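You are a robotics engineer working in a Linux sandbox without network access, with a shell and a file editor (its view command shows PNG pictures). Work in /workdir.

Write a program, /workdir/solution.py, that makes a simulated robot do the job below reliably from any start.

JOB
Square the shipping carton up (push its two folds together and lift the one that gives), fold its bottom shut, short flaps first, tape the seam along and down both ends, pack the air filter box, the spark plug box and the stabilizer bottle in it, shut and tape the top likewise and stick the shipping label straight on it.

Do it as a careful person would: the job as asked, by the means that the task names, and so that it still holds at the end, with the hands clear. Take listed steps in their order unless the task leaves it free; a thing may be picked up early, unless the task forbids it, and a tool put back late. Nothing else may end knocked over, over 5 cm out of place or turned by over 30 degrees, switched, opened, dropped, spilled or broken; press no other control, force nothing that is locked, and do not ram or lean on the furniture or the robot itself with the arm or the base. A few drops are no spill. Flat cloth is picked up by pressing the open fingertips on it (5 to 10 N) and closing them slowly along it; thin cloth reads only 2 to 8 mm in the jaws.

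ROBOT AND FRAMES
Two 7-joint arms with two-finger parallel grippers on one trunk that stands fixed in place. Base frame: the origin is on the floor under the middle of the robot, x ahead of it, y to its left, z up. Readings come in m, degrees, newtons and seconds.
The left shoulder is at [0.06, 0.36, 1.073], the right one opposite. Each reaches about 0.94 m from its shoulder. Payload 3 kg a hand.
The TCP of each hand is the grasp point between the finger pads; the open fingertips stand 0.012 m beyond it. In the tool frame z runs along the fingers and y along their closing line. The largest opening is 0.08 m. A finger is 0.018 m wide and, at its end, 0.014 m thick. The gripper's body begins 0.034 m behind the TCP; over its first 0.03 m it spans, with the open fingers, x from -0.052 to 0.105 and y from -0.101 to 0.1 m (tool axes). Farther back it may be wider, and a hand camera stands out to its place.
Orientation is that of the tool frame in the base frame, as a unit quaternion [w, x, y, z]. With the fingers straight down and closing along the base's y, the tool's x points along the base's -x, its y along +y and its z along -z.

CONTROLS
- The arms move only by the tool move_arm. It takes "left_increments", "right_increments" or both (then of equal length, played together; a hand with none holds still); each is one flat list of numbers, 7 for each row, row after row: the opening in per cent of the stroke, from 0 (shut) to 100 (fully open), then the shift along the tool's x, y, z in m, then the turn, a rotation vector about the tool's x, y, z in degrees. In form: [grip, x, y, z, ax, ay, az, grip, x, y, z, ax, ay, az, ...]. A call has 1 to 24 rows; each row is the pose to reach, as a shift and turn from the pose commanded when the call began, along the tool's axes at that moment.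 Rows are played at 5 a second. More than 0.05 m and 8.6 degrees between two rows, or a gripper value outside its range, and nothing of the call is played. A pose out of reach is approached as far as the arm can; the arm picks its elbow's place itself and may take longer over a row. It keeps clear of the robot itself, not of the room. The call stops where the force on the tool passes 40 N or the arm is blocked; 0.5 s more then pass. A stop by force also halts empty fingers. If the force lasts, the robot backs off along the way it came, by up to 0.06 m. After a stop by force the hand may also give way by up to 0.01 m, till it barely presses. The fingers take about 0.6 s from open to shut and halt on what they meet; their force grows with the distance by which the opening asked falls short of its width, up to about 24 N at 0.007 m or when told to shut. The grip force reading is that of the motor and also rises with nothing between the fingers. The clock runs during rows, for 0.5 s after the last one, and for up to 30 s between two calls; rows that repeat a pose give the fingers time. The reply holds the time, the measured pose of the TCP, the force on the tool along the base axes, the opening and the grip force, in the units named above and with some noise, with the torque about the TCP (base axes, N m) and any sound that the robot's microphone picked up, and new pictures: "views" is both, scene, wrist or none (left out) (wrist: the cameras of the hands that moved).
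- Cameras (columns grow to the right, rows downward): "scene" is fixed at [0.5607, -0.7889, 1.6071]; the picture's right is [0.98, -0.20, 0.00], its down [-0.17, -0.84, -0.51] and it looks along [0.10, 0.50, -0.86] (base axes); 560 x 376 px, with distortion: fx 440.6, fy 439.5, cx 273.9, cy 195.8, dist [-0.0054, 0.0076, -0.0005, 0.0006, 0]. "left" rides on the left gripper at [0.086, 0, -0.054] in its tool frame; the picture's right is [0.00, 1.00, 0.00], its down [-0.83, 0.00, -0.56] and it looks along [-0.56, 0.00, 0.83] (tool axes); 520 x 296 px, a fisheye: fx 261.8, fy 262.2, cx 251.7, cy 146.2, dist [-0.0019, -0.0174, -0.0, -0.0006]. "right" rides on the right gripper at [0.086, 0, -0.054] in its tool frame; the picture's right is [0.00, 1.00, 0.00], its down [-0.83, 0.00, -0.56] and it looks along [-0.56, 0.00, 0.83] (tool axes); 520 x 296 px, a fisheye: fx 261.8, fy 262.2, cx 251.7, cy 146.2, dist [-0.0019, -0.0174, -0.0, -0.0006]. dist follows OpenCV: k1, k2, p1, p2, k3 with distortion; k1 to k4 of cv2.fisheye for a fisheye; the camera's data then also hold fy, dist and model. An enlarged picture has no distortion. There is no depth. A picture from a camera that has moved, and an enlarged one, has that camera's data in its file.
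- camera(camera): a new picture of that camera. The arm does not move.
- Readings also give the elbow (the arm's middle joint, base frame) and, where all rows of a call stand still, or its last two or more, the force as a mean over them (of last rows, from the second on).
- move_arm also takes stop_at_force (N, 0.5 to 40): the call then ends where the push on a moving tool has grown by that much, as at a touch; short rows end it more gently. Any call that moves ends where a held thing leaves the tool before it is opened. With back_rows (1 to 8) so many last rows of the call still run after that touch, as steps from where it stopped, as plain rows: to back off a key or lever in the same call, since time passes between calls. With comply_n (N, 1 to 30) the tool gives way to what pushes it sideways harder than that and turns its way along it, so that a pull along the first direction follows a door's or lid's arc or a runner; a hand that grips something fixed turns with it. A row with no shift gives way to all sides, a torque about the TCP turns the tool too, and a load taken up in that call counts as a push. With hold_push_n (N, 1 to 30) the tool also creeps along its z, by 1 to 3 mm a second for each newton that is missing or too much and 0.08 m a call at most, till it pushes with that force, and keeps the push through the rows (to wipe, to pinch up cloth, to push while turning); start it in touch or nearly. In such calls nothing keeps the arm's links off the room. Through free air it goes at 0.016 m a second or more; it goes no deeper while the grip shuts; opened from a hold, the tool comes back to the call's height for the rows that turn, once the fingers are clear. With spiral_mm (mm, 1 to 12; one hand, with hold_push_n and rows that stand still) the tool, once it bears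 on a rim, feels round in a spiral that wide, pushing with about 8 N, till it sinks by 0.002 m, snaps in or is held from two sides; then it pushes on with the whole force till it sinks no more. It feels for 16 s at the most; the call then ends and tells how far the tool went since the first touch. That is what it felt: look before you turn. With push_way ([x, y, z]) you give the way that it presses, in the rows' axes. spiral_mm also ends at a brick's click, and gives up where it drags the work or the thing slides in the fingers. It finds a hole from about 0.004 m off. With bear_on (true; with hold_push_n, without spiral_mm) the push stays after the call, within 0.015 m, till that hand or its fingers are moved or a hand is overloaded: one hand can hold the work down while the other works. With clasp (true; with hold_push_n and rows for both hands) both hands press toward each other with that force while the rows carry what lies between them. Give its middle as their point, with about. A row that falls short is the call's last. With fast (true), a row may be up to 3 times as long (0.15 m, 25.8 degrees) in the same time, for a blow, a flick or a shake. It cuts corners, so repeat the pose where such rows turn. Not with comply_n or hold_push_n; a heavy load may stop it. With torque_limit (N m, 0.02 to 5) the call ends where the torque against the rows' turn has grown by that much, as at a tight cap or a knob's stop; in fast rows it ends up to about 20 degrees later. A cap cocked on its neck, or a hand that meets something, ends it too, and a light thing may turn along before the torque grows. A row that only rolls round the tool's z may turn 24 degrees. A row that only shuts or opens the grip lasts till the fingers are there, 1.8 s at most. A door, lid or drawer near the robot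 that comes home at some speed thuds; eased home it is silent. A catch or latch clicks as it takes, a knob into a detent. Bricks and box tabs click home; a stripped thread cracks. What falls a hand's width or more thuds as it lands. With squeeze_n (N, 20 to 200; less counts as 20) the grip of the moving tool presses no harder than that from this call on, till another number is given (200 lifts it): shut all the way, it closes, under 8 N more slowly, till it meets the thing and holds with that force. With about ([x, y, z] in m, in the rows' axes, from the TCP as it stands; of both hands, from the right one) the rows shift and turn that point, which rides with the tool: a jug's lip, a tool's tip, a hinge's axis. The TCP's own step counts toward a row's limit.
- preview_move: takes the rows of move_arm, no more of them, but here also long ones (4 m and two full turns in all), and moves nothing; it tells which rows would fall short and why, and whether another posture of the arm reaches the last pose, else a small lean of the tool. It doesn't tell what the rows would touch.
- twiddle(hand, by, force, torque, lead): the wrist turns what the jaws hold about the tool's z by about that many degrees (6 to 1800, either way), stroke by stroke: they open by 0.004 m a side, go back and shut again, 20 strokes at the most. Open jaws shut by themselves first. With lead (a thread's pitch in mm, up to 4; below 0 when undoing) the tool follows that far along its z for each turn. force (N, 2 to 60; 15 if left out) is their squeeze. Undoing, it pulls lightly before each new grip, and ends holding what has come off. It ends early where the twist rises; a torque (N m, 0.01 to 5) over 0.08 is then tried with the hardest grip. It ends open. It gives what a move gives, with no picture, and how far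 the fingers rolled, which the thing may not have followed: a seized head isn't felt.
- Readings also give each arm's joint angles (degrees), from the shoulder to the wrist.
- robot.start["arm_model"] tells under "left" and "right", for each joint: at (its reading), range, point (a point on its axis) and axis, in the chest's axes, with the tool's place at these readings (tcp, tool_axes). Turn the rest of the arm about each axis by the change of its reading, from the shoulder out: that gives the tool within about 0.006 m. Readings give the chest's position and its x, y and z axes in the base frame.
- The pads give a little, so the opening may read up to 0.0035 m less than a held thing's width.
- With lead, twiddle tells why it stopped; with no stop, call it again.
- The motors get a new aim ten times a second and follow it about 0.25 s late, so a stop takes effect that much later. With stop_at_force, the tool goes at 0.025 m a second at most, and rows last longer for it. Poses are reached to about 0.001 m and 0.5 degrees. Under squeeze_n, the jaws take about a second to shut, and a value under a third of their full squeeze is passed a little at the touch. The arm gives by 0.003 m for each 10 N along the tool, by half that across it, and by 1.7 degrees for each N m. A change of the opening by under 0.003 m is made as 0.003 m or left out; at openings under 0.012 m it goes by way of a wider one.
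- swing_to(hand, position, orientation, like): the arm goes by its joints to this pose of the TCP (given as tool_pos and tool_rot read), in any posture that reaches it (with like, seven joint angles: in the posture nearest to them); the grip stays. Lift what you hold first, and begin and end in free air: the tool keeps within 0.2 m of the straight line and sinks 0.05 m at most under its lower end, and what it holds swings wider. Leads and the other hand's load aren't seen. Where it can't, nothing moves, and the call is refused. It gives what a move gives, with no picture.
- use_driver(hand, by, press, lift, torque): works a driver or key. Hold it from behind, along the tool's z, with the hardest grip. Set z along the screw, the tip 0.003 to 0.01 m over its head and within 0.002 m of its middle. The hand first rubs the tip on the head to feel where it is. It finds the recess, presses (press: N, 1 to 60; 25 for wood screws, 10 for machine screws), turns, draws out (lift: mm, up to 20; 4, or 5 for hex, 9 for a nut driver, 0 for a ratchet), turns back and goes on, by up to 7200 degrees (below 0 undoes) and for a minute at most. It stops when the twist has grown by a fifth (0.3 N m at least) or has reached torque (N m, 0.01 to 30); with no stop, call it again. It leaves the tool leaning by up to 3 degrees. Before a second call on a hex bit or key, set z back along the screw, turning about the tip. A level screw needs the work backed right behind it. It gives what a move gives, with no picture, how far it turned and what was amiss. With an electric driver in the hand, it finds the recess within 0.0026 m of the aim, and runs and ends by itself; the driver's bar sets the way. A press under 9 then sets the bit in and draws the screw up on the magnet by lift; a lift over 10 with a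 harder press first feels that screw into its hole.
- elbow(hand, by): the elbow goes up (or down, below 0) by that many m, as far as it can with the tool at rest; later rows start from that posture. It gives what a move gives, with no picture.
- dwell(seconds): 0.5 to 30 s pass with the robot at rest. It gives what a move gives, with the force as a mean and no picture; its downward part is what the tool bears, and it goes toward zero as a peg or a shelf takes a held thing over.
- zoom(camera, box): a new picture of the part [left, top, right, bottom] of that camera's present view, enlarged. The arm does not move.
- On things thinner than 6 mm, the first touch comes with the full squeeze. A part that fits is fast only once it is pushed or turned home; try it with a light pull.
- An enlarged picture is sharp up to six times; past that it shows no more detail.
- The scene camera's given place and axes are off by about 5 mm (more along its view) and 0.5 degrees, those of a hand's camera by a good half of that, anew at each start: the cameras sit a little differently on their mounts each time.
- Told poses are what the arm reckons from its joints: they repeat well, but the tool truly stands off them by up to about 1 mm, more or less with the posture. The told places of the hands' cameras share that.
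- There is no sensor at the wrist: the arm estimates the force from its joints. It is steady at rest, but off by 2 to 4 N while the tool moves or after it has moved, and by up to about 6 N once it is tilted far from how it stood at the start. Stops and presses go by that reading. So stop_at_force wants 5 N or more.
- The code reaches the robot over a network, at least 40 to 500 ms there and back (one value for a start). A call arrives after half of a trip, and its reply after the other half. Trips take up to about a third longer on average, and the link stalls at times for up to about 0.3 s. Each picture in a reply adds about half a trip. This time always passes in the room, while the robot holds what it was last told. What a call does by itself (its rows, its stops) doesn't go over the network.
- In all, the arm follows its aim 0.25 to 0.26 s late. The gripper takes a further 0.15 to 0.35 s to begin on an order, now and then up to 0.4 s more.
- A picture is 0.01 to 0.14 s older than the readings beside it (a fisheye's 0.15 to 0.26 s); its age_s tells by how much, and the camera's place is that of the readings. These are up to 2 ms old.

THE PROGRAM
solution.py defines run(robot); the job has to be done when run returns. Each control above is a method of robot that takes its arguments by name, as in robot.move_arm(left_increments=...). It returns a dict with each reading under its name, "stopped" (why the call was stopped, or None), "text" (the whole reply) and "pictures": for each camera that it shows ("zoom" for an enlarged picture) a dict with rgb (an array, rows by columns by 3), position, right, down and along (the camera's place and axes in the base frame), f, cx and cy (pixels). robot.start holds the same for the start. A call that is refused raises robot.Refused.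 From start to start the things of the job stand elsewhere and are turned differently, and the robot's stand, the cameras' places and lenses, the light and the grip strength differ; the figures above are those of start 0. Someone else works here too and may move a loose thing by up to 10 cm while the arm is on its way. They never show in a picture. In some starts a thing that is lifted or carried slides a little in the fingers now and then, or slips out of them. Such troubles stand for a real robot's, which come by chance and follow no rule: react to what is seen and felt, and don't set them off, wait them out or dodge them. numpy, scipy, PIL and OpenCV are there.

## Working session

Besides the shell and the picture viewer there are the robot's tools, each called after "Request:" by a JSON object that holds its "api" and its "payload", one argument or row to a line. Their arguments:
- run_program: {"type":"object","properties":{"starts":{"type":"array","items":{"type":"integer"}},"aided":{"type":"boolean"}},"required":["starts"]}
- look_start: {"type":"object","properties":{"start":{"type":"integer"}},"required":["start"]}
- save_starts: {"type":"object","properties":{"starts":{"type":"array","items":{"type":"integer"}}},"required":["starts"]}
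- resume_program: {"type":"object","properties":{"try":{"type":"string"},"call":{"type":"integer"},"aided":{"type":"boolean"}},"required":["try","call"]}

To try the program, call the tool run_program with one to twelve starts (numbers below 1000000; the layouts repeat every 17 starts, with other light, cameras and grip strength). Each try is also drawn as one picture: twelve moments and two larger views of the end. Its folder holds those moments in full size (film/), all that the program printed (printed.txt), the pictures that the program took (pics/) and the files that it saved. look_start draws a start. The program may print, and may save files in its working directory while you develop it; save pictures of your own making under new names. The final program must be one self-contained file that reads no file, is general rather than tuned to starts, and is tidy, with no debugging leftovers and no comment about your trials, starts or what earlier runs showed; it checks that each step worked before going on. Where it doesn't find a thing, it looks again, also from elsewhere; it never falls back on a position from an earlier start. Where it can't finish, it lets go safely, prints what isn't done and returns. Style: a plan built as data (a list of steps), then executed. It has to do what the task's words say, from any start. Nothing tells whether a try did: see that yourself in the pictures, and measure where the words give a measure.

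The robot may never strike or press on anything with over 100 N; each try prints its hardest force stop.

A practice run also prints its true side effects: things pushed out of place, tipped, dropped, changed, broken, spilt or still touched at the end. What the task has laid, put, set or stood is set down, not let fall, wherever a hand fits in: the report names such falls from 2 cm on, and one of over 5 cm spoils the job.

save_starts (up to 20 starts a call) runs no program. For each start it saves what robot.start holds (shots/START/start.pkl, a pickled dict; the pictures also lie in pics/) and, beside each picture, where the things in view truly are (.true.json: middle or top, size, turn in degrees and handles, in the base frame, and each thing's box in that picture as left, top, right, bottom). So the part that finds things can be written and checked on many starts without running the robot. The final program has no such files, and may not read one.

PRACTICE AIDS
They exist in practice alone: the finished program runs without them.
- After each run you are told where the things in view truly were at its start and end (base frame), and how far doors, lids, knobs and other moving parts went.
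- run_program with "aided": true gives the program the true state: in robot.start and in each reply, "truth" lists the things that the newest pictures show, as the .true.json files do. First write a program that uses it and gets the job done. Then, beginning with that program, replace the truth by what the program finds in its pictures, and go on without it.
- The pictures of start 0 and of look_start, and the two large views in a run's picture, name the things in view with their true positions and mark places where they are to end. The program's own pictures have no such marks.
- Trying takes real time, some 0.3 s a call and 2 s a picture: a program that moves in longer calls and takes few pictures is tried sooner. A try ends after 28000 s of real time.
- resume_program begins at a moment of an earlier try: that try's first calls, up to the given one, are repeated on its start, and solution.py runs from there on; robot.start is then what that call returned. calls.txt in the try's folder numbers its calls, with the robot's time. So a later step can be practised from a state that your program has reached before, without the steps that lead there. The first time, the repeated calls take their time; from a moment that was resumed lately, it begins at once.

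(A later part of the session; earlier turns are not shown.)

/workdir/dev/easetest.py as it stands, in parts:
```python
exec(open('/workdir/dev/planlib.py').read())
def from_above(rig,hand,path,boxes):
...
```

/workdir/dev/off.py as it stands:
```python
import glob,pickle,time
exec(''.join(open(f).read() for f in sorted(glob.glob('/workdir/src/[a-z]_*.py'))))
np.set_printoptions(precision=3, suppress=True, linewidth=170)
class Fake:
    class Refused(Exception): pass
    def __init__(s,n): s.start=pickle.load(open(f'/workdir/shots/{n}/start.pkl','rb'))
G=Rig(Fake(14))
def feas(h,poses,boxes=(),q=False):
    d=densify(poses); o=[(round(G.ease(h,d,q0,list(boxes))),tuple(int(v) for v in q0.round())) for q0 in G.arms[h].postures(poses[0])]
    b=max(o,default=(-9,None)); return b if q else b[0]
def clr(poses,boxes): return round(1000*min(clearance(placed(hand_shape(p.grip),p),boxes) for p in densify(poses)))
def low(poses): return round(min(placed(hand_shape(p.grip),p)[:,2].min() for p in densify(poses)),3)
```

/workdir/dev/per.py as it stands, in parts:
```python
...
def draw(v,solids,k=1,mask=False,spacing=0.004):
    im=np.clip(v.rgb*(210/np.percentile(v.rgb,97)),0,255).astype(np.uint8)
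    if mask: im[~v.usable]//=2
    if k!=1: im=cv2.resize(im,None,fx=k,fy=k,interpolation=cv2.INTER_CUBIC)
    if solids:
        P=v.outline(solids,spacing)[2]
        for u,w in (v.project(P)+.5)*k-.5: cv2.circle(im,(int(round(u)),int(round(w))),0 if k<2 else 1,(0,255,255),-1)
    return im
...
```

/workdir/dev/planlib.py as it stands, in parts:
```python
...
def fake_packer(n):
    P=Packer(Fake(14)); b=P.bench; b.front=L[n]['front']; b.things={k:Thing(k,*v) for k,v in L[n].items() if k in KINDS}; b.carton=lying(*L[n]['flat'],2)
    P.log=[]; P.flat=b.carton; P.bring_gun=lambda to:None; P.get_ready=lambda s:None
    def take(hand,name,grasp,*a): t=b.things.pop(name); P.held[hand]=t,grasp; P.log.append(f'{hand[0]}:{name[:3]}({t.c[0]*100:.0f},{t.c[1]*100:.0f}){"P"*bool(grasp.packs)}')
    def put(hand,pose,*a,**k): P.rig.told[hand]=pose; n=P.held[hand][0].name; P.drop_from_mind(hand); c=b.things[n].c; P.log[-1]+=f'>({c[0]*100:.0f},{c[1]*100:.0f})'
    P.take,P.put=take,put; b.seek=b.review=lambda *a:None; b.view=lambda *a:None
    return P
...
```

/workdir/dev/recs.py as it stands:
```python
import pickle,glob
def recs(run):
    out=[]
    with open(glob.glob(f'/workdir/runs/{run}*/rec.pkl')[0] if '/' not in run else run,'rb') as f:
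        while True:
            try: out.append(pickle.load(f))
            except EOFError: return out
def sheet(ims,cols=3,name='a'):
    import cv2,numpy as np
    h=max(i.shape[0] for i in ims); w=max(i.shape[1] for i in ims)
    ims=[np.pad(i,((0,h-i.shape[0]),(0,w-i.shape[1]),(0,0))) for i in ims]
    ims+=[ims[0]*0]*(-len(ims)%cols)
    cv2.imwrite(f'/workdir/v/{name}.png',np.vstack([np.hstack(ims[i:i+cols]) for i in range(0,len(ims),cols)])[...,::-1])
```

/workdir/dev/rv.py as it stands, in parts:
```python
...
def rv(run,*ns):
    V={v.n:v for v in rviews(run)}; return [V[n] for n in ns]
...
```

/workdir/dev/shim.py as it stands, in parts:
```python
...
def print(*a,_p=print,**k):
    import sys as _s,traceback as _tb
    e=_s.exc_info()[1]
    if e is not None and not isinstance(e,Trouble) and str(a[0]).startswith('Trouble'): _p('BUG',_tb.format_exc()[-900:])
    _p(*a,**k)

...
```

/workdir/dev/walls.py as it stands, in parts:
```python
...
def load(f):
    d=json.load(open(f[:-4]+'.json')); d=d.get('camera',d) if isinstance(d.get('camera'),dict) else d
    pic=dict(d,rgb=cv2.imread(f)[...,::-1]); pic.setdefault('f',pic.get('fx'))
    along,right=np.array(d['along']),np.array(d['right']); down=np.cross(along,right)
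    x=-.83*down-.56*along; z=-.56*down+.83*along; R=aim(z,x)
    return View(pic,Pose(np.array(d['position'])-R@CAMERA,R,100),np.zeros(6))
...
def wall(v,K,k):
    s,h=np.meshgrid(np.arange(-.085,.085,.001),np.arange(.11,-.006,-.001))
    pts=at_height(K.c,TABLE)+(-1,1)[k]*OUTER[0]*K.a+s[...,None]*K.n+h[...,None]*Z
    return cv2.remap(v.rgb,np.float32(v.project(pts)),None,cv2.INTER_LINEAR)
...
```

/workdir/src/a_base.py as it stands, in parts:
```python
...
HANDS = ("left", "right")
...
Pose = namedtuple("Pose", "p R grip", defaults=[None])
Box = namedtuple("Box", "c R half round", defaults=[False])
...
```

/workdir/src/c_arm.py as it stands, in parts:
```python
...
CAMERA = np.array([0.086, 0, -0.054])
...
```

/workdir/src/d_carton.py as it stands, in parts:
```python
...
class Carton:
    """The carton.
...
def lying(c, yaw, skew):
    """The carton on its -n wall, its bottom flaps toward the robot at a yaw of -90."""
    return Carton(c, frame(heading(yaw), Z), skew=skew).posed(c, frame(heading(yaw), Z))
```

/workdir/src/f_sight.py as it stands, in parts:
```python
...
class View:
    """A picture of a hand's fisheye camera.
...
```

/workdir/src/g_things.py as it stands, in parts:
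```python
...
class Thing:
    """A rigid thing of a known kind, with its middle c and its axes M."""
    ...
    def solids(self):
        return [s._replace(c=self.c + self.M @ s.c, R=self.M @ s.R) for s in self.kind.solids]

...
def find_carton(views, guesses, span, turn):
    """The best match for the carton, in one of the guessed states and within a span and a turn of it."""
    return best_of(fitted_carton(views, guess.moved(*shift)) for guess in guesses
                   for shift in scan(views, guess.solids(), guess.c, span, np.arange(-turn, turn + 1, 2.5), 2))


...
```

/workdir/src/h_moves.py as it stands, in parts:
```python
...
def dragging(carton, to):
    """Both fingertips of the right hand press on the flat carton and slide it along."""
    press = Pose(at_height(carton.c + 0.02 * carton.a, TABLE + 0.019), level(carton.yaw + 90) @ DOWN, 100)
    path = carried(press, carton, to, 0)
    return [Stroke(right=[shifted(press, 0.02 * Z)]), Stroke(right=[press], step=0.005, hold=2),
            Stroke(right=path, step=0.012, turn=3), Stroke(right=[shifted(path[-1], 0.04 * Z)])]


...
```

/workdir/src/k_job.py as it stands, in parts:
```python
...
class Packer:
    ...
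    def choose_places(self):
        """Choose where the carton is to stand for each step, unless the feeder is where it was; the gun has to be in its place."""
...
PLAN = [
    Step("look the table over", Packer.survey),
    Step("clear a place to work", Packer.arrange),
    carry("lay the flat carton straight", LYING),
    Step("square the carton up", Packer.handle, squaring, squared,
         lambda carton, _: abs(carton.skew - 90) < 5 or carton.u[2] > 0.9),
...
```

Request:
{"api": "run_program", "payload": {
  "starts": [68]
}}

```text
start 68: the program ran to its end; ended at 247 s after 95 calls; force stops 0; side effects: none; picture: runs/106_start68/film.png
truly, at the start (base frame, m): shipping carton middle [0.63, -0.319, 0.742], turned -74.0 degrees; air filter box middle [0.607, -0.07, 0.756], turned -45.0 degrees; shipping carton inside top [0.587, -0.332, 0.818], turned -74.0 degrees; spark plug box middle [0.814, -0.211, 0.753], turned -126.0 degrees; stabilizer bottle middle [0.684, 0.096, 0.779], turned -14.0 degrees; shipping label middle [0.725, -0.084, 0.815], turned -94.0 degrees; shipping carton back bottom flap middle [0.586, -0.488, 0.751], turned to 0.0 degrees (shut 90.0, open 0.0); shipping carton front bottom flap middle [0.544, -0.344, 0.742], turned to 0.0 degrees (shut 90.0, open 0.0); shipping carton left bottom flap middle [0.538, -0.309, 0.748], turned to 0.0 degrees (shut 90.0, open 0.0); shipping carton right bottom flap middle [0.6, -0.521, 0.744], turned to -0.0 degrees (shut 90.0, open 0.0); shipping carton back wall middle [0.671, -0.463, 0.751], turned to 178.0 degrees (shut 90.0, open 0.0); shipping carton left wall middle [0.62, -0.286, 0.748], turned to 2.0 degrees (shut 90.0, open 0.0); label feeder middle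 [0.751, -0.086, 0.777], turned -94.0 degrees; shipping carton right wall middle [0.681, -0.497, 0.744], turned to 2.0 degrees (shut 90.0, open 0.0); shipping carton back top flap middle [0.757, -0.439, 0.751], turned to 0.0 degrees (shut 90.0, open 0.0); shipping carton left top flap middle [0.702, -0.262, 0.748], turned to 0.0 degrees (shut 90.0, open 0.0)
truly, at the end (base frame, m): shipping carton middle [0.63, -0.319, 0.742], turned -74.0 degrees; air filter box middle [0.607, -0.07, 0.756], turned -45.0 degrees; shipping carton inside top [0.587, -0.332, 0.818], turned -74.0 degrees; spark plug box middle [0.889, -0.164, 0.753], turned -127.0 degrees; stabilizer bottle middle [0.684, 0.096, 0.779], turned -14.0 degrees; shipping label middle [0.725, -0.084, 0.815], turned -94.0 degrees; shipping carton right bottom flap middle [0.6, -0.521, 0.744], turned to -0.0 degrees (shut 90.0, open 0.0); shipping carton back bottom flap middle [0.586, -0.488, 0.751], turned to 0.0 degrees (shut 90.0, open 0.0); shipping carton left bottom flap middle [0.538, -0.309, 0.748], turned to 0.0 degrees (shut 90.0, open 0.0); shipping carton left wall middle [0.62, -0.286, 0.748], turned to 2.0 degrees (shut 90.0, open 0.0); shipping carton front bottom flap middle [0.544, -0.344, 0.742], turned to 0.0 degrees (shut 90.0, open 0.0); shipping carton left top flap middle [0.702, -0.262, 0.748], turned to 0.0 degrees (shut 90.0, open 0.0); shipping carton right wall middle [0.681, -0.497, 0.744], turned to 2.0 degrees (shut 90.0, open 0.0); shipping carton back wall middle [0.671, -0.463, 0.751], turned to 178.0 degrees (shut 90.0, open 0.0); label feeder middle [0.751, -0.086, 0.777], turned -94.0 degrees; shipping carton front top flap middle [0.715, -0.295, 0.742], turned to 0.0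 degrees (shut 90.0, open 0.0)
truly, parts that move: shipping carton back bottom flap turns from 90 (shut) to 0 (open) degrees: 0 at the start, 0 to 0 on the way, 0 at the end; shipping carton front bottom flap turns from 90 (shut) to 0 (open) degrees: 0 at the start, 0 to 0 on the way, 0 at the end; shipping carton left bottom flap turns from 90 (shut) to 0 (open) degrees: 0 at the start, 0 to 0 on the way, 0 at the end; shipping carton right bottom flap turns from 90 (shut) to 0 (open) degrees: -0 at the start, -0 to -0 on the way, -0 at the end; shipping carton back wall turns from 90 (shut) to 0 (open) degrees: 178 at the start, 178 to 178 on the way, 178 at the end; shipping carton left wall turns from 90 (shut) to 0 (open) degrees: 2 at the start, 2 to 2 on the way, 2 at the end; shipping carton right wall turns from 90 (shut) to 0 (open) degrees: 2 at the start, 2 to 2 on the way, 2 at the end; shipping carton back top flap turns from 90 (shut) to 0 (open) degrees: 0 at the start, 0 to 0 on the way, 0 at the end
Trouble with 'clear a place to work': the spark plug box is not where it was
Trouble with 'clear a place to work': there is no room to get at the spark plug box
Trouble with 'clear a place to work': there is no room to get at the spark plug box
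Trouble with 'clear a place to work': there is no room to get at the spark plug box
Trouble with 'clear a place to work': there is no room to get at the spark plug box
Trouble with 'clear a place to work': there is no room to get at the spark plug box
Not done: clear a place to work; lay the flat carton straight; square the carton up; stand it bottom up; fold the short bottom flaps in; turn the carton to fold the long bottom flaps; fold the long bottom flaps over them; tape the bottom seam; tip it on one end; stand it on its bottom; spread the short top flaps; turn the carton for packing; spread the long top flaps; pack the air filter box; pack the spark plug box; pack the stabilizer bottle; raise the long top flaps; turn the carton to fold the short top flaps; fold the short top flaps in; turn the carton to fold the long top flaps; fold the long top flaps over them; tape the top seam; lay the label on the top; press the label down; put the tape gun back; take the hands away
```

```bash
cd /workdir && cut -c1-260 runs/106_start68/log.txt | head -70; cat dev/planlib.py
```

```text
[0 0s] == 0 look the table over  cpu0
[16 35s]    flat c[ 0.6503 -0.3913  0.7459] a[ 0.28 -0.96  0.  ] yaw-74.0 u[-1.  -0.3  0. ] skew2 fl[0. 0. 0. 0.]  front 0.531 wall -0.956
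[16 35s]       leaflet c[ 1.0586 -0.2806  0.8711] yaw8
[16 35s]       label feeder c[ 0.7235 -0.0838  0.815 ] yaw-4
[16 35s]       tape gun c[ 0.7557 -0.6931  0.769 ] yaw14
[16 35s]       air filter box c[ 0.6066 -0.0707  0.756 ] yaw134
[16 35s]       spark plug box c[ 0.8118 -0.2108  0.753 ] yaw54
[16 35s]       stabilizer bottle c[0.6832 0.0946 0.7795] yaw-5
[16 35s]    mounts {'left': array([ 0.0004, -0.0022, -0.0027,  0.001 , -0.0012, -0.0004]), 'right': array([-0.003 ,  0.0018,  0.0017, -0.0064, -0.0041,  0.0001])}
[16 35s] == 1 clear a place to work  cpu14
[16 35s]    take right spark plug box
[18 70s]    confirm False 0.09 moved[0. 0. 0.] spark plug box c[ 0.8118 -0.2108  0.753 ] yaw54
[18 70s]    TROUBLE the spark plug box is not where it was
[18 70s]    recover
[31 98s]    sought  spark plug box c[ 0.8887 -0.1651  0.753 ] yaw51
[35 107s]    look [0.71] 0.71 1 c[ 0.6505 -0.3914  0.7463] a[ 0.28 -0.96  0.  ] yaw-74.0 u[-1.  -0.3  0. ] skew2 fl[0. 0. 0. 0.] 
[40 120s]    sought  spark plug box c[ 0.888  -0.1649  0.753 ] yaw52
[40 120s]    TROUBLE there is no room to get at the spark plug box
[40 120s]    recover
[47 135s]    look [0.71] 0.71 1 c[ 0.6506 -0.3915  0.7462] a[ 0.28 -0.96  0.  ] yaw-73.9 u[-1.  -0.3  0. ] skew2 fl[0. 0. 0. 0.] 
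[53 149s]    sought  spark plug box c[ 0.8887 -0.1651  0.753 ] yaw52
[53 149s]    TROUBLE there is no room to get at the spark plug box
[53 149s]    recover
[60 163s]    look [0.71] 0.71 1 c[ 0.6506 -0.3915  0.7462] a[ 0.28 -0.96  0.  ] yaw-74.0 u[-1.  -0.3  0. ] skew2 fl[0. 0. 0. 0.] 
[65 176s]    sought  spark plug box c[ 0.8886 -0.1651  0.753 ] yaw51
[65 176s]    TROUBLE there is no room to get at the spark plug box
[65 176s]    recover
[71 190s]    look [0.72] 0.72 1 c[ 0.6508 -0.3913  0.7462] a[ 0.28 -0.96  0.  ] yaw-73.9 u[-1.  -0.3  0. ] skew2 fl[0. 0. 0. 0.] 
[76 203s]    sought  spark plug box c[ 0.8886 -0.1653  0.753 ] yaw51
[76 203s]    TROUBLE there is no room to get at the spark plug box
[76 203s]    recover
[81 220s]    swing right [-32.  -2.   0. 125.  14.  58. -99.] -> [-33.  -2.   2. 125.  14.  58. -99.]
[83 220s]    look [0.72] 0.72 1 c[ 0.6508 -0.3914  0.7461] a[ 0.28 -0.96  0.  ] yaw-74.0 u[-1.  -0.3  0. ] skew2 fl[0. 0. 0. 0.] 
[88 232s]    sought  spark plug box c[ 0.8884 -0.165   0.753 ] yaw51
[88 232s]    TROUBLE there is no room to get at the spark plug box
[88 232s]    recover
[95 247s]    look [0.71] 0.71 1 c[ 0.6505 -0.3915  0.746 ] a[ 0.28 -0.96  0.  ] yaw-74.0 u[-1.  -0.3  0. ] skew2 fl[0. 0. 0. 0.] 
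exec(open('/workdir/dev/per.py').read())
L=pickle.load(open('/workdir/dev/layouts.pkl','rb'))
def fake_packer(n):
    P=Packer(Fake(14)); b=P.bench; b.front=L[n]['front']; b.things={k:Thing(k,*v) for k,v in L[n].items() if k in KINDS}; b.carton=lying(*L[n]['flat'],2)
    P.log=[]; P.flat=b.carton; P.bring_gun=lambda to:None; P.get_ready=lambda s:None
    def take(hand,name,grasp,*a): t=b.things.pop(name); P.held[hand]=t,grasp; P.log.append(f'{hand[0]}:{name[:3]}({t.c[0]*100:.0f},{t.c[1]*100:.0f}){"P"*bool(grasp.packs)}')
    def put(hand,pose,*a,**k): P.rig.told[hand]=pose; n=P.held[hand][0].name; P.drop_from_mind(hand); c=b.things[n].c; P.log[-1]+=f'>({c[0]*100:.0f},{c[1]*100:.0f})'
    P.take,P.put=take,put; b.seek=b.review=lambda *a:None; b.view=lambda *a:None
    return P
def state_packer(run,step):
    st=pickle.load(open(glob.glob(f'/workdir/runs/{run}*')[0]+f'/state{step:02d}.pkl','rb')); P=fake_packer(14); b=P.bench; K=lambda d: Carton(**d) if d else None
    b.carton,b.front,P.open_carton,P.flat,P.fixed=K(st['carton']),st['front'],K(st['open']),K(st['flat']),st['fixed'][:16]
    b.things={n:Thing(n,*v) for n,v in st['things'].items()}
    P.places={PLAN[i]:K(d) for i,d in st['places'].items()}; P.sweeps={PLAN[i]:None if p is None else np.float64(p) for i,p in st['sweeps'].items()}
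    return P
```

View /workdir/runs/106_start68/film.png

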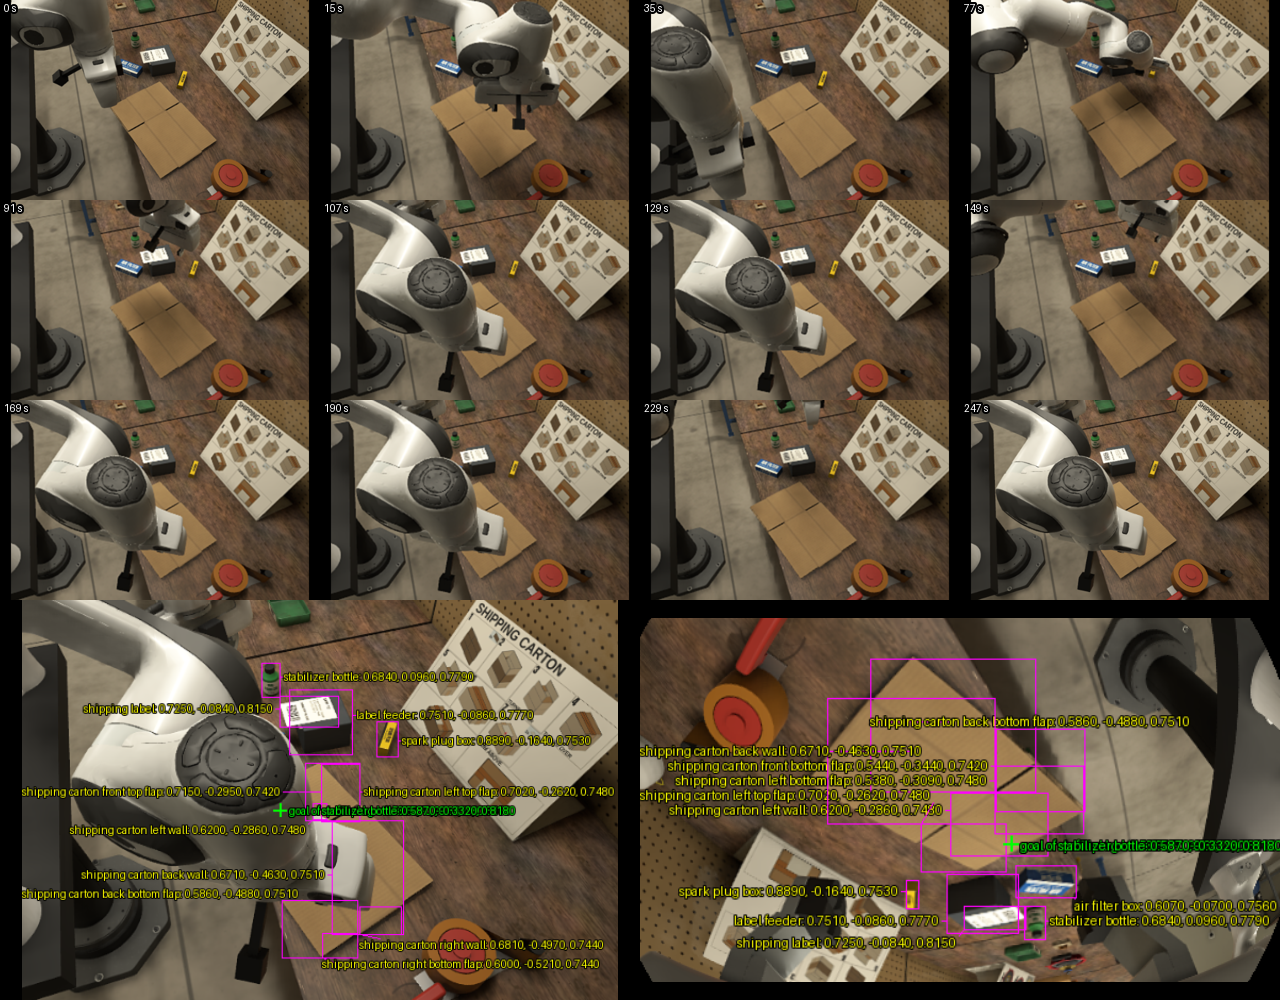

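```bash
cd /workdir && cat src/a_base.py src/g_things.py
```

```text
"""Set up a shipping carton, pack it, tape it shut and label it, with two arms."""
import contextlib
import copy
import functools
import heapq
import itertools
from collections import namedtuple

import cv2
import numpy as np
from scipy.spatial.transform import Rotation

X, Y, Z = np.eye(3)
HANDS = ("left", "right")
OTHER = dict(zip(HANDS, HANDS[::-1]))
TABLE = 0.74


class Trouble(Exception):
    """A step did not go as it should."""


def require(condition, complaint):
    if not condition:
        raise Trouble(complaint)


# ---------------------------------------------------------------- geometry

Pose = namedtuple("Pose", "p R grip", defaults=[None])
Box = namedtuple("Box", "c R half round", defaults=[False])


def unit(v):
    return np.asarray(v, float) / np.linalg.norm(v)


def cos_sin(degrees):
    return np.cos(np.radians(degrees)), np.sin(np.radians(degrees))


def blend(u, v, degrees):
    """The direction u, leant toward v by so many degrees."""
    c, s = cos_sin(degrees)
    return u * c + v * s


def heading(degrees):
    return blend(X, Y, degrees)


def bearing(v):
    return float(np.degrees(np.arctan2(v[1], v[0])))


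def wrap(degrees, period=360):
    return (degrees + period / 2) % period - period / 2


def from_vector(v):
    return cv2.Rodrigues(np.asarray(v, float))[0]


def to_vector(R):
    return Rotation.from_matrix(R).as_rotvec()


def rot(axis, degrees):
    return from_vector(unit(axis) * np.radians(degrees))


def angle_between(A, B):
    return float(np.degrees(np.arccos(np.clip((np.trace(A.T @ B) - 1) / 2, -1, 1))))


def aim(z, x):
    """The tool frame with the fingers along z and the camera on the side of x."""
    z = unit(z)
    x = unit(x - z * (x @ z))
    return frame(x, cross(z, x))


def level(yaw):
    return frame(heading(yaw), heading(yaw + 90))


def shifted(pose, by):
    return pose._replace(p=pose.p + by)


def backed(pose, distance):
    return shifted(pose, -distance * pose.R[:, 2])


def gripping(pose, grip):
    return pose._replace(grip=grip)


def compose(base, pose):
    """A pose that is given in the frame `base`, in the room's frame."""
    return Pose(base.p + base.R @ pose.p, base.R @ pose.R, pose.grip)


def relative(base, pose):
    """A pose in the room, in the frame `base`."""
    return Pose((pose.p - base.p) @ base.R, base.R.T @ pose.R, pose.grip)


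def inverse(pose):
    return Pose(-pose.p @ pose.R, pose.R.T)


def cross(u, v):
    return np.array([u[1] * v[2] - u[2] * v[1], u[2] * v[0] - u[0] * v[2], u[0] * v[1] - u[1] * v[0]])


def frame(x, y):
    return np.array([x, y, cross(x, y)]).T


def block(c, R, *half):
    return Box(np.asarray(c, float), R, np.array(half))


def drum(c, R, radius, half_height):
    """A cylinder about the third axis of R."""
    return Box(np.asarray(c, float), R, np.array([radius, radius, half_height]), True)


def skin(box):
    """The corners of a box, or points round the rims of a cylinder."""
    rim = [heading(turn) for turn in range(0, 360, 30)] if box.round else [X + Y, X - Y, Y - X, -X - Y]
    return box.c + (np.vstack([rim - Z, rim + Z]) * box.half) @ box.R.T


def at_height(p, z):
    return np.array([p[0], p[1], z])


def distance_to(box, points):
    """Signed distance of each point from a box."""
    d = np.abs((points - box.c) @ box.R)
    if box.round:
        d = np.stack([np.hypot(d[..., 0], d[..., 1]), d[..., 2]], -1) - box.half[1:]
    else:
        d = d - box.half
    return np.linalg.norm(np.maximum(d, 0), axis=-1) + np.minimum(d.max(-1), 0)


DOWN = aim(-Z, -X)


# ---------------------------------------------------------------- the things on the table

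UPRIGHT = np.eye(3)
ON_EDGE, ON_END = frame(X, Z), frame(Z, Y)
AIR_FILTER, SPARK_PLUG, BOTTLE = GOODS = "air filter box", "spark plug box", "stabilizer bottle"
GUN, FEEDER, LABEL, LEAFLET = "tape gun", "label feeder", "shipping label", "leaflet"
LEAFLET_SLOPE = blend(X, Z, 62)
FARTHEST = 0.97  # beyond this x stands the leaflet, with pictures of the things on it
ROLLER, HANDLE = np.array([0.143, -0.053, 0.0]), 0.022  # the gun's roller, from its middle, and its handle's width
LIKELY, CERTAIN = 0.7, 1.15  # likenesses of a thing to what the pictures show

# solids, of which the first has the colour; stances as (axes, height); yaws to try;
# how far the thing's middle may lie from a spot of its colour
Kind = namedtuple("Kind", "solids paint stances yaws span", defaults=[0.03])


def white(r, g, b):
    return (b > 1.3) & (b > 0.78 * r)


def orange(r, g, b):
    return (b < 0.33 * r) & (g < 0.72 * r)


KINDS = {
    AIR_FILTER: Kind([block(0 * X, UPRIGHT, 0.0575, 0.027, 0.016)], lambda r, g, b: b > 1.7 * r,
                     [(UPRIGHT, 0.016), (ON_EDGE, 0.027), (ON_END, 0.0575)], (0, 45, 90, 135)),
    SPARK_PLUG: Kind([block(0 * X, UPRIGHT, 0.045, 0.013, 0.013)], lambda r, g, b: (b < 0.42 * g) & (g > 0.72 * r),
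                     [(UPRIGHT, 0.013), (ON_END, 0.045)], (0, 45, 90, 135)),
    BOTTLE: Kind([drum(-0.015 * Z, UPRIGHT, 0.021, 0.0245), drum(0.032 * Z, UPRIGHT, 0.0125, 0.0075)],
                 lambda r, g, b: (g > 1.3 * r) & (g > 1.2 * b),
                 [(UPRIGHT, 0.0395), (ON_END, 0.021)], range(0, 360, 45)),
    GUN: Kind([Box(np.array([-0.09, -0.0155, 0]), frame(Y, Z), np.array([0.012, 0.018, 0.063]), True),
               drum([0.036, 0.01, 0.0245], UPRIGHT, 0.038, 0.0005), drum([0.036, 0.01, -0.001], UPRIGHT, 0.0535, 0.025),
               drum(ROLLER, UPRIGHT, 0.0123, 0.026), block([0.015, -0.0055, -0.028], UPRIGHT, 0.053, 0.0285, 0.0008)],
              lambda r, g, b: (r > 2.1 * g) & (r > 2 * b) & (b > 0.6 * g),
              [(UPRIGHT, 0.029), (rot(Y, -3.8) @ frame(X, -Y), 0.027), (rot(Y, -6.5) @ ON_EDGE, 0.046),
               (rot(Y, -20.5) @ frame(X, -Z), 0.05)], (0, 45, -45, 90, -90, 135, -135, 180), 0.11),
    FEEDER: Kind([block(0 * X, UPRIGHT, 0.057, 0.038, 0.0006), block([0.029, 0, -0.038], UPRIGHT, 0.053, 0.058, 0.037)],
                 white, [(UPRIGHT, 0.075)], (-45, 0, 45)),
    LABEL: Kind([block(0 * X, UPRIGHT, 0.057, 0.038, 0.0002)], white, [(UPRIGHT, 0)], (0, 45, 90, 135)),
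    LEAFLET: Kind([block(0 * X, frame(LEAFLET_SLOPE, Y), 0.1485, 0.21, 0.0005)], white,
                  [(UPRIGHT, 0.1485 * LEAFLET_SLOPE[2])], (0,), (0.12, 0.2))}


class Thing:
    """A rigid thing of a known kind, with its middle c and its axes M."""

    def __init__(self, name, c, M):
        self.name, self.c, self.M = name, np.array(c, float), M
        self.kind, self.pose = KINDS[name], Pose(self.c, M)

    def moved(self, dx, dy, turn):
        return Thing(self.name, self.c + [dx, dy, 0], level(turn) @ self.M)

    def tilted(self, about_x, about_y):
        """The same thing tilted, with its lowest point on the table."""
        thing = Thing(self.name, self.c, from_vector(np.radians([about_x, about_y, 0])) @ self.M)
        return Thing(self.name, self.c + (TABLE - thing.skin()[:, 2].min()) * Z, thing.M)

    def levelled(self):
        """The same thing in a near and low stance in which it rests by itself."""
        ups = [(sign * self.M @ M[2], height) for M, height in self.kind.stances for sign in (1, -1)]
        _, up = best_of((up[2] - 4 * height, up) for up, height in ups)
        return self.tilted(*Rotation.align_vectors([Z], [up])[0].as_rotvec(degrees=True)[:2])

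    def is_propped(self):
        return angle_between(self.M, self.levelled().M) > 3

    def is_under(self, carton):
        """Whether one of the carton's flaps is in the way straight up."""
        column = [self.rim() * [1, 1, 0] + (TABLE + up) * Z for up in (0.11, 0.13, 0.15, 0.17)]
        return clearance(column, carton.solids()) < 0.018

    def is_upright(self):
        return self.M[2, 2] > 0.99

    def solids(self):
        return [s._replace(c=self.c + self.M @ s.c, R=self.M @ s.R) for s in self.kind.solids]

    def body(self):
        return max(self.solids(), key=lambda solid: solid.half.prod())

    def skin(self):
        return np.vstack([skin(solid) for solid in self.solids()])

    def rim(self):
        return np.vstack([rim(solid) for solid in self.solids()])

    def likeness(self, views):
        """How well the pictures bear the thing out, by its outline and its colour: about 1.4 at best."""
        solids = self.solids()
        share, count = agreement(views, solids, 0.004)
        contrast, pixels = np.array([view.stands_out(solids[0], self.kind.paint) for view in views]).T
        return share * count / (count + 10) + contrast @ np.sqrt(pixels) / (np.sqrt(pixels).sum() + 1e-9)


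def snapped(views, thing, spacing=0.004):
    """The thing shifted and turned a little, till it lies on the pictures' edges."""
    return thing.moved(*fit(views, lambda v: thing.moved(*v).solids(), [0, 0, 0], [0.01, 0.01, 6], spacing))


def best_of(matches):
    return max(matches, key=lambda match: match[0])


def find_nearby(views, thing):
    """The best match for a thing about where it is thought to be, and its likeness."""
    matches = [snapped(views, thing.moved(*0.003 * way)) for way in (0 * X, X, -X, Y, -Y)]
    return best_of((match.likeness(views), match) for match in matches)


def find(name, views, places, base=TABLE):
    """The best match for a thing near any of the places, and its likeness; off the table, only in its usual stance."""
    kind, matches = KINDS[name], [(0, None)]
    stances = kind.stances if base == TABLE else kind.stances[:1]
    size = np.ptp(Thing(name, 0 * X, UPRIGHT).skin(), axis=0).max()
    turns = np.linspace(-22.5, 22.5, int(size / 0.016) + 2)
    for (M, height), yaw, place in itertools.product(stances, kind.yaws, places):
        near = [view for view in views if view.sees(place + 0.02 * np.array([X, -X, Y, -Y])).sum() > 1]
        near = sorted(near, key=lambda view: np.linalg.norm(view.p - place))[:3]
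        thing = Thing(name, at_height(place, base + height), level(yaw) @ M)
        if not near or (name == BOTTLE and M is UPRIGHT and yaw) or (name == GUN and best_of(matches)[0] > CERTAIN):
            continue
        for shift in scan(near, thing.solids(), thing.c, kind.span, turns, 1 + (size > 0.2), 0.005, size / 20):
            match = snapped(near, thing.moved(*shift))
            matches.append((match.likeness(near), match))
    return best_of(matches)


def find_propped(name, views, places):
    """The best match for a thing that leans on something near any of the places, and its likeness."""
    kind, matches = KINDS[name], [(0, None)]
    tilts = [angle * axis[:2] for angle in (-40, -20, 20, 40) for axis in (X, Y)]
    for (M, _), tilt, yaw, place in itertools.product(kind.stances, tilts, kind.yaws, places):
        thing = Thing(name, place, M).tilted(*tilt).moved(0, 0, yaw)
        thing = thing.moved(*scan(views, thing.solids(), thing.c, kind.span + 0.02, range(-20, 21, 8), 1, 0.008)[0])
        matches.append((thing.likeness(views), thing))
    for _, thing in sorted(matches[1:], key=lambda match: -match[0])[:30]:
        for _ in range(2):
            v = fit(views, lambda v: thing.moved(*v[:3]).tilted(*v[3:]).solids(), np.zeros(5), [0.01, 0.01, 8, 8, 8], 0.004)
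            thing = thing.moved(*v[:3]).tilted(*v[3:])
        matches.append((thing.likeness(views), thing))
    return best_of(matches)


def coloured_places(name, views, base=TABLE):
    """The places within the arms' reach that show a thing's colour."""
    kind, places = KINDS[name], []
    for view in views:
        for spot in view.spots(kind.paint, base + kind.stances[0][1]):
            if 0.5 < spot[0] < FARTHEST and -1.0 < spot[1] < 0.35 and all(np.linalg.norm(spot - place) > 0.03 for place in places):
                places.append(spot)
    return places


def table_front(views):
    """The x of the table's front edge."""
    edge = block([0.54, -0.25, TABLE], UPRIGHT, 0.0002, 0.45, 0.0002)
    return edge.c[0] + scan(views, [edge], edge.c, (0.1, 0), np.arange(-5, 5.1, 0.5), 1, 0.003)[0][0]


def right_wall(views):
    """The wall at the table's right end, where the wood's warm colour gives way to grey."""
    ys = np.arange(-0.7, -1.12, -0.004)
    grid, warmth = np.array(list(itertools.product(np.arange(0.62, 0.9, 0.01), ys, [TABLE]))), []
    for view in views:
        r, _, b = view.lookup(view.rgb, view.project(grid)).T
        warmth.append(np.ma.array((r - b) / (r + b + 10), mask=~view.sees(grid)).reshape(-1, len(ys)))
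    profile = np.ma.median(np.ma.vstack(warmth), 0)
    end = ys[np.argmax(profile < profile.min() + 0.11)]
    return block([0.6, min(end, -0.8) - 0.105, 1.0], UPRIGHT, 1.0, 0.1, 1.0)


def flap_angle(views, carton, k):
    """The angle at which the pictures show a flap; of two that they bear out alike, the one nearer to what is thought."""
    solids, scores = carton.solids(), {}
    for angle in range(-75, 103 if k in SHORT else 88, 3):
        solids[4 + k] = carton.flap_panel(k, angle)
        scores[angle] = (sum((view.support(*view.outline(solids, 0.008, [4 + k])[2:]) - CHANCE).sum() for view in views)
                         - 0.25 * min(abs(angle - carton.flaps[k]), 50))
    return max(scores, key=scores.get)


def fitted_carton(views, carton):
    """The carton as the pictures show it, if it is nearly as given, and how well they bear it out."""
    def varied(v):
        changed = carton.moved(*v[:3]).changed(skew=carton.skew + v[3], flaps=carton.flaps + flaps_free * v[4:])
        return changed.posed(changed.c, changed.M)

    flaps_free = carton.u[2] > 0.9 and not carton.is_shut()
    for flap_spread in (6, 4) if flaps_free else (4,):
        carton = varied(fit(views, lambda v: varied(v).solids(), np.zeros(8), [0.01, 0.01, 5, 4] + [flap_spread] * 4))
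        if flap_spread == 6:
            for k in LONG + SHORT:
                if k in LONG or carton.flaps[2:].min() < 25:
                    carton = carton.folded([k], flap_angle(views, carton, k))
    share, count = agreement(views, carton.solids())
    return share * count / (count + 20), carton


def find_carton(views, guesses, span, turn):
    """The best match for the carton, in one of the guessed states and within a span and a turn of it."""
    return best_of(fitted_carton(views, guess.moved(*shift)) for guess in guesses
                   for shift in scan(views, guess.solids(), guess.c, span, np.arange(-turn, turn + 1, 2.5), 2))


def is_taped(views, carton):
    """Whether the pictures show the tape's colour all along the seam: less blue in it than in the card beside it."""
    def blueness(view, across):
        line = [carton.c + OUTER[2] * Z + along * carton.a + across * carton.n for along in np.linspace(-0.1, 0.1, 21)]
        r, _, b = view.lookup(cv2.GaussianBlur(view.rgb, (0, 0), 0.8), view.project(np.array(line))).T
        return b / (r + 1)

    return np.any([np.maximum(blueness(view, -0.01), blueness(view, 0.01))
                   < 0.75 * np.median([blueness(view, -0.05), blueness(view, 0.05)]) for view in views], 0).mean() > 0.9
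```

```bash
cd /workdir && cat dev/per.py | head -40; cat > /tmp/t1.py <<'E'
exec(open('/workdir/dev/planlib.py').read())
import time
st=pickle.load(open('/workdir/runs/106_start68/state01.pkl','rb'))
P=fake_packer(14); b=P.bench; K=lambda d: Carton(**d) if d else None
b.carton,b.front,P.flat=K(st['carton']),st['front'],K(st['flat']); b.things={n:Thing(n,*v) for n,v in st['things'].items()}; b.walls=[Box(*w) for w in st['walls']]
t=time.time(); P.choose_places(); print(time.time()-t)
for s,k in P.places.items(): print(PLAN.index(s),s.goal,k.c.round(3),round(k.yaw,1),'wall2',k.wall(2).round(3))
pickle.dump(dict(places={PLAN.index(s):dict(c=k.c,M=k.M,flaps=k.flaps,far_flaps=k.far_flaps,skew=k.skew) for s,k in P.places.items()},sweeps={PLAN.index(s):p for s,p in P.sweeps.items()},open=dict(c=P.open_carton.c,M=P.open_carton.M,flaps=P.open_carton.flaps,far_flaps=P.open_carton.far_flaps,skew=90)),open('/tmp/p68.pkl','wb'))
to=P.places[PLAN[2]]
for s in dragging(b.carton,to): print([p.p.round(3) for p in (s.right[0],s.right[-1])])
E
python3 /tmp/t1.py
```

```text
import sys; sys.path.insert(0,'/workdir/dev')
exec(open('/workdir/dev/off.py').read())
from recs import recs,sheet
def tr(t):
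    if not t: return {}
    return {x['name'].replace('shipping carton ',''):x for x in (t['things'] if isinstance(t,dict) else t)}
def survey_views(run):
    M={h:np.zeros(6) for h in HANDS}; V=[]; T={}
    for r in recs(run):
        if r['tag']=='pic':
            p,R,g=r['told'][r['hand']]; v=View(r['pic'],Pose(p,R,grip_for(r['gap'])),M[r['hand']]); v.hand=r['hand']; V.append(v); T.update(tr(r['truth']))
    return V,M,T
def draw(v,solids,k=1,mask=False,spacing=0.004):
    im=np.clip(v.rgb*(210/np.percentile(v.rgb,97)),0,255).astype(np.uint8)
    if mask: im[~v.usable]//=2
    if k!=1: im=cv2.resize(im,None,fx=k,fy=k,interpolation=cv2.INTER_CUBIC)
    if solids:
        P=v.outline(solids,spacing)[2]
        for u,w in (v.project(P)+.5)*k-.5: cv2.circle(im,(int(round(u)),int(round(w))),0 if k<2 else 1,(0,255,255),-1)
    return im
def calibrated(run):
    V,M,T=survey_views(run); t=T['shipping carton']; K=lying(np.array(t['centre'])+0.075*heading(t['yaw']),t['yaw'],2)
    def model(q):
        M['left'][:]=q[3:9]; M['right'][:]=q[9:]; return K.moved(*q[:3]).solids()
    q=fit(V,model,[0]*15,[.02,.02,5]+([.003]*3+[.0055]*3)*2,reaches=(9,7,5,3,2,2),noise=4); model(q)
    return V,T,K.moved(*q[:3])
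26.882946968078613
2 lay the flat carton straight [ 0.58  -0.36   0.746] -85.0 wall2 [ 0.573 -0.285  0.743]
4 stand it bottom up [ 0.61  -0.4    0.866] -90.0 wall2 [ 0.535 -0.4    0.866]
6 turn the carton to fold the long bottom flaps [ 0.65  -0.31   0.866] 0.0 wall2 [ 0.65  -0.385  0.866]
9 tip it on one end [ 0.59  -0.39   0.853] 0.0 wall2 [ 0.59  -0.315  0.853]
10 stand it on its bottom [ 0.63  -0.32   0.792] -85.0 wall2 [ 0.555 -0.327  0.792]
12 turn the carton for packing [ 0.66  -0.28   0.792] 10.0 wall2 [ 0.673 -0.354  0.792]
18 turn the carton to fold the short top flaps [ 0.62  -0.31   0.792] -85.0 wall2 [ 0.545 -0.317  0.792]
20 turn the carton to fold the long top flaps [ 0.64  -0.29   0.792] 0.0 wall2 [ 0.64  -0.365  0.792]
[array([ 0.656, -0.41 ,  0.779]), array([ 0.656, -0.41 ,  0.779])]
[array([ 0.656, -0.41 ,  0.759]), array([ 0.656, -0.41 ,  0.759])]
[array([ 0.656, -0.41 ,  0.759]), array([ 0.582, -0.38 ,  0.759])]
[array([ 0.582, -0.38 ,  0.799]), array([ 0.582, -0.38 ,  0.799])]
```

```bash
cd /workdir && cat dev/rv.py; cat dev/off.py; cat > /tmp/t2.py <<'E'
exec(open('/workdir/dev/rv.py').read())
E
ls runs/105_start68/pics/*.png | sed 's/.*\///' | tr '\n' ' '; cat runs/105_start68/pics/106_left.json
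```

```text
exec(open('/workdir/dev/per.py').read())
def rviews(run):
    out=[]
    for r in recs(run):
        if r['tag']=='pic':
            p,R,g=r['told'][r['hand']]; o=Pose(*r['told'][OTHER[r['hand']]]); G.told[OTHER[r['hand']]]=o
            v=View(r['pic'],Pose(p,R,grip_for(r['gap'])),r['mount'],G.other_hand(r['hand'])); v.hand=r['hand']; v.n=r['n']; v.T=tr(r['truth']); v.r=r
            v.K=Carton(**r['carton']) if r['carton'] else None; v.things={k:Thing(k,*x) for k,x in r['things'].items()}; out.append(v)
    return out
def rv(run,*ns):
    V={v.n:v for v in rviews(run)}; return [V[n] for n in ns]
if __name__=='__main__' and len(sys.argv)>1 and sys.argv[0].endswith('rv.py'):
    R=[r for r in recs(sys.argv[1]) if r['tag']=='pic']
    if len(sys.argv)==2: print([(r['n'],r['hand'][0]) for r in R])
    else:
        k=float(sys.argv[2]); ims=[cv2.resize(np.asarray(r['pic']['rgb'],np.uint8),None,fx=k,fy=k,interpolation=cv2.INTER_CUBIC) for r in R if str(r['n']) in sys.argv[3:]]
        sheet(ims,min(len(ims),max(1,int(1600/(520*k)))))
import glob,pickle,time
exec(''.join(open(f).read() for f in sorted(glob.glob('/workdir/src/[a-z]_*.py'))))
np.set_printoptions(precision=3, suppress=True, linewidth=170)
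class Fake:
    class Refused(Exception): pass
    def __init__(s,n): s.start=pickle.load(open(f'/workdir/shots/{n}/start.pkl','rb'))
G=Rig(Fake(14))
def feas(h,poses,boxes=(),q=False):
    d=densify(poses); o=[(round(G.ease(h,d,q0,list(boxes))),tuple(int(v) for v in q0.round())) for q0 in G.arms[h].postures(poses[0])]
    b=max(o,default=(-9,None)); return b if q else b[0]
def clr(poses,boxes): return round(1000*min(clearance(placed(hand_shape(p.grip),p),boxes) for p in densify(poses)))
def low(poses): return round(min(placed(hand_shape(p.grip),p)[:,2].min() for p in densify(poses)),3)
000_left.png 000_right.png 000_scene.png 004_right.png 006_right.png 009_right.png 011_right.png 015_left.png 018_left.png 021_left.png 024_right.png 033_right.png 037_right.png 045_right.png 048_right.png 052_left.png 053_right.png 057_right.png 066_right.png 072_right.png 079_left.png 088_left.png 093_left.png 102_left.png 103_right.png 106_left.png 107_right.png 116_left.png 117_right.png 120_left.png 121_right.png 129_left.png 130_right.png 134_left.png 135_right.png 144_left.png 145_right.png 148_left.png 149_right.png 158_left.png 159_right.png 162_left.png 163_right.png 171_left.png 172_right.png 175_left.png 176_right.png {"position": [0.4215, -0.0389, 1.0799], "right": [0.868, 0.4967, -0.0024], "down": [0.3448, -0.599, 0.7226], "along": [0.3575, -0.6281, -0.6912], "f": 261.8, "cx": 251.7, "cy": 146.2, "fy": 262.2, "dist": [-0.0019, -0.0174, -0.0, -0.0006], "model": "fisheye", "age_s": 0.187}
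```

```bash
cd /workdir && cat dev/walls.py | head -30; cat > /tmp/t2.py <<'E'
exec(open('/workdir/dev/per.py').read())
import json
from PIL import Image
def load(f,mount):
    j=json.load(open(f+'.json')); j['rgb']=np.array(Image.open(f+'.png').convert('RGB'))
    al,ri,dn=(np.array(j[k]) for k in('along','right','down'))
    R=np.array([-0.56*al-0.83*dn,ri,0.83*al-0.56*dn]).T; U,_,V=np.linalg.svd(R); R=U@V
    return View(j,Pose(np.array(j['position'])-R@CAMERA,R,100),mount)
M={'left': np.array([ 0.0004, -0.0022, -0.0027,  0.001 , -0.0012, -0.0004]), 'right': np.array([-0.003 ,  0.0018,  0.0017, -0.0064, -0.0041,  0.0001])}
ims=[]
for n in (102,106,116,120,129,134,144,158,171,175):
    V=[load(f'/workdir/runs/105_start68/pics/{n+i:03d}_{h}',M[h]) for i,h in enumerate(HANDS)]
    s,k=find_carton(V,[lying([0.59,-0.34,0],-85,2)],0.06,15)
    print(n,round(s,2),k.c.round(4),round(k.yaw,1),round(k.skew,1))
    if n in(102,175): ims+=[draw(v,k.solids(),1.5) for v in V]
sheet(ims,2)
E
python3 /tmp/t2.py; grep -n "def sheet" -A8 dev/recs.py
```

```text
exec(open('/workdir/dev/per.py').read())
import json,os
def load(f):
    d=json.load(open(f[:-4]+'.json')); d=d.get('camera',d) if isinstance(d.get('camera'),dict) else d
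    pic=dict(d,rgb=cv2.imread(f)[...,::-1]); pic.setdefault('f',pic.get('fx'))
    along,right=np.array(d['along']),np.array(d['right']); down=np.cross(along,right)
    x=-.83*down-.56*along; z=-.56*down+.83*along; R=aim(z,x)
    return View(pic,Pose(np.array(d['position'])-R@CAMERA,R,100),np.zeros(6))
def pairs(run):
    P=sorted((int(os.path.basename(f).split('_')[0]),f) for f in glob.glob(run+'/pics/*.png'))[3:]
    return [(P[i][1],P[i+1][1]) for i in range(len(P)-1) if 'left' in P[i][1] and 'right' in P[i+1][1] and P[i+1][0]==P[i][0]+1]
def wall(v,K,k):
    s,h=np.meshgrid(np.arange(-.085,.085,.001),np.arange(.11,-.006,-.001))
    pts=at_height(K.c,TABLE)+(-1,1)[k]*OUTER[0]*K.a+s[...,None]*K.n+h[...,None]*Z
    return cv2.remap(v.rgb,np.float32(v.project(pts)),None,cv2.INTER_LINEAR)
if __name__=='__main__':
  ims=[]
  for run in sorted(r for a in sys.argv[1:] for r in glob.glob(f'/workdir/runs/{a}*')):
    V=[load(f) for f in pairs(run)[-6]]; g=Carton([.65,-.28,0],ACROSS,(88,88,-15,-15),[90]*4); g=g.posed(g.c,g.M)
    sh,K=find_carton(V,[g],.1,20); row=[]; o=[]
    for k,v in enumerate(V):
        K1=fitted_carton([v],K)[1]; im=wall(v,K1,k); q=im[...,2]/(im[...,0]+1)
        prof=q[:,70:100].mean(1)/np.hstack([q[:,25:50],q[:,120:145]]).mean(1); h=110-np.arange(len(prof)); m=(h>3)&(h<90)
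        thr=(prof[m].min()+1)/2; o.append(int(h[m][prof[m]<thr].max()))
        row.append(np.uint8(np.clip(im*130/np.median(im[...,0]),0,255))[...,::-1])
    print(run.split('/')[-1],round(sh,2),'tails mm',o); row=np.ascontiguousarray(np.hstack(row)); cv2.putText(row,run.split('start')[-1],(4,16),0,.55,(0,255,255),2); ims.append(row)
  while len(ims)%4: ims.append(0*ims[0])
  cv2.imwrite('/workdir/v/tails.png',np.vstack([np.hstack(ims[i:i+4]) for i in range(0,len(ims),4)]))
102 0.73 [ 0.593 -0.338  0.746] -83.2 2.3
106 0.72 [ 0.593 -0.338  0.746] -83.3 2.4
116 0.71 [ 0.592 -0.337  0.746] -83.7 2.2
120 0.74 [ 0.592 -0.337  0.746] -83.7 2.3
129 0.72 [ 0.592 -0.337  0.746] -83.9 2.2
134 0.73 [ 0.592 -0.337  0.746] -83.9 2.2
144 0.72 [ 0.592 -0.336  0.746] -84.1 2.1
158 0.72 [ 0.592 -0.336  0.746] -84.4 2.3
171 0.72 [ 0.592 -0.336  0.746] -84.6 2.3
175 0.73 [ 0.592 -0.336  0.746] -84.5 2.0
8:def sheet(ims,cols=3,name='a'):
9-    import cv2,numpy as np
10-    h=max(i.shape[0] for i in ims); w=max(i.shape[1] for i in ims)
11-    ims=[np.pad(i,((0,h-i.shape[0]),(0,w-i.shape[1]),(0,0))) for i in ims]
12-    ims+=[ims[0]*0]*(-len(ims)%cols)
13-    cv2.imwrite(f'/workdir/v/{name}.png',np.vstack([np.hstack(ims[i:i+cols]) for i in range(0,len(ims),cols)])[...,::-1])
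```

```bash
cd /workdir && python3 - <<'E'
import cv2,numpy as np,glob
fs=['runs/105_start68/pics/175_left.png','runs/105_start68/pics/176_right.png']
ims=[cv2.resize(cv2.imread(f),None,fx=2.6,fy=2.6,interpolation=cv2.INTER_CUBIC) for f in fs]
cv2.imwrite('v/a.png',np.clip(np.vstack(ims)*1.5,0,255).astype(np.uint8))
E
```

```text
(no output)
```

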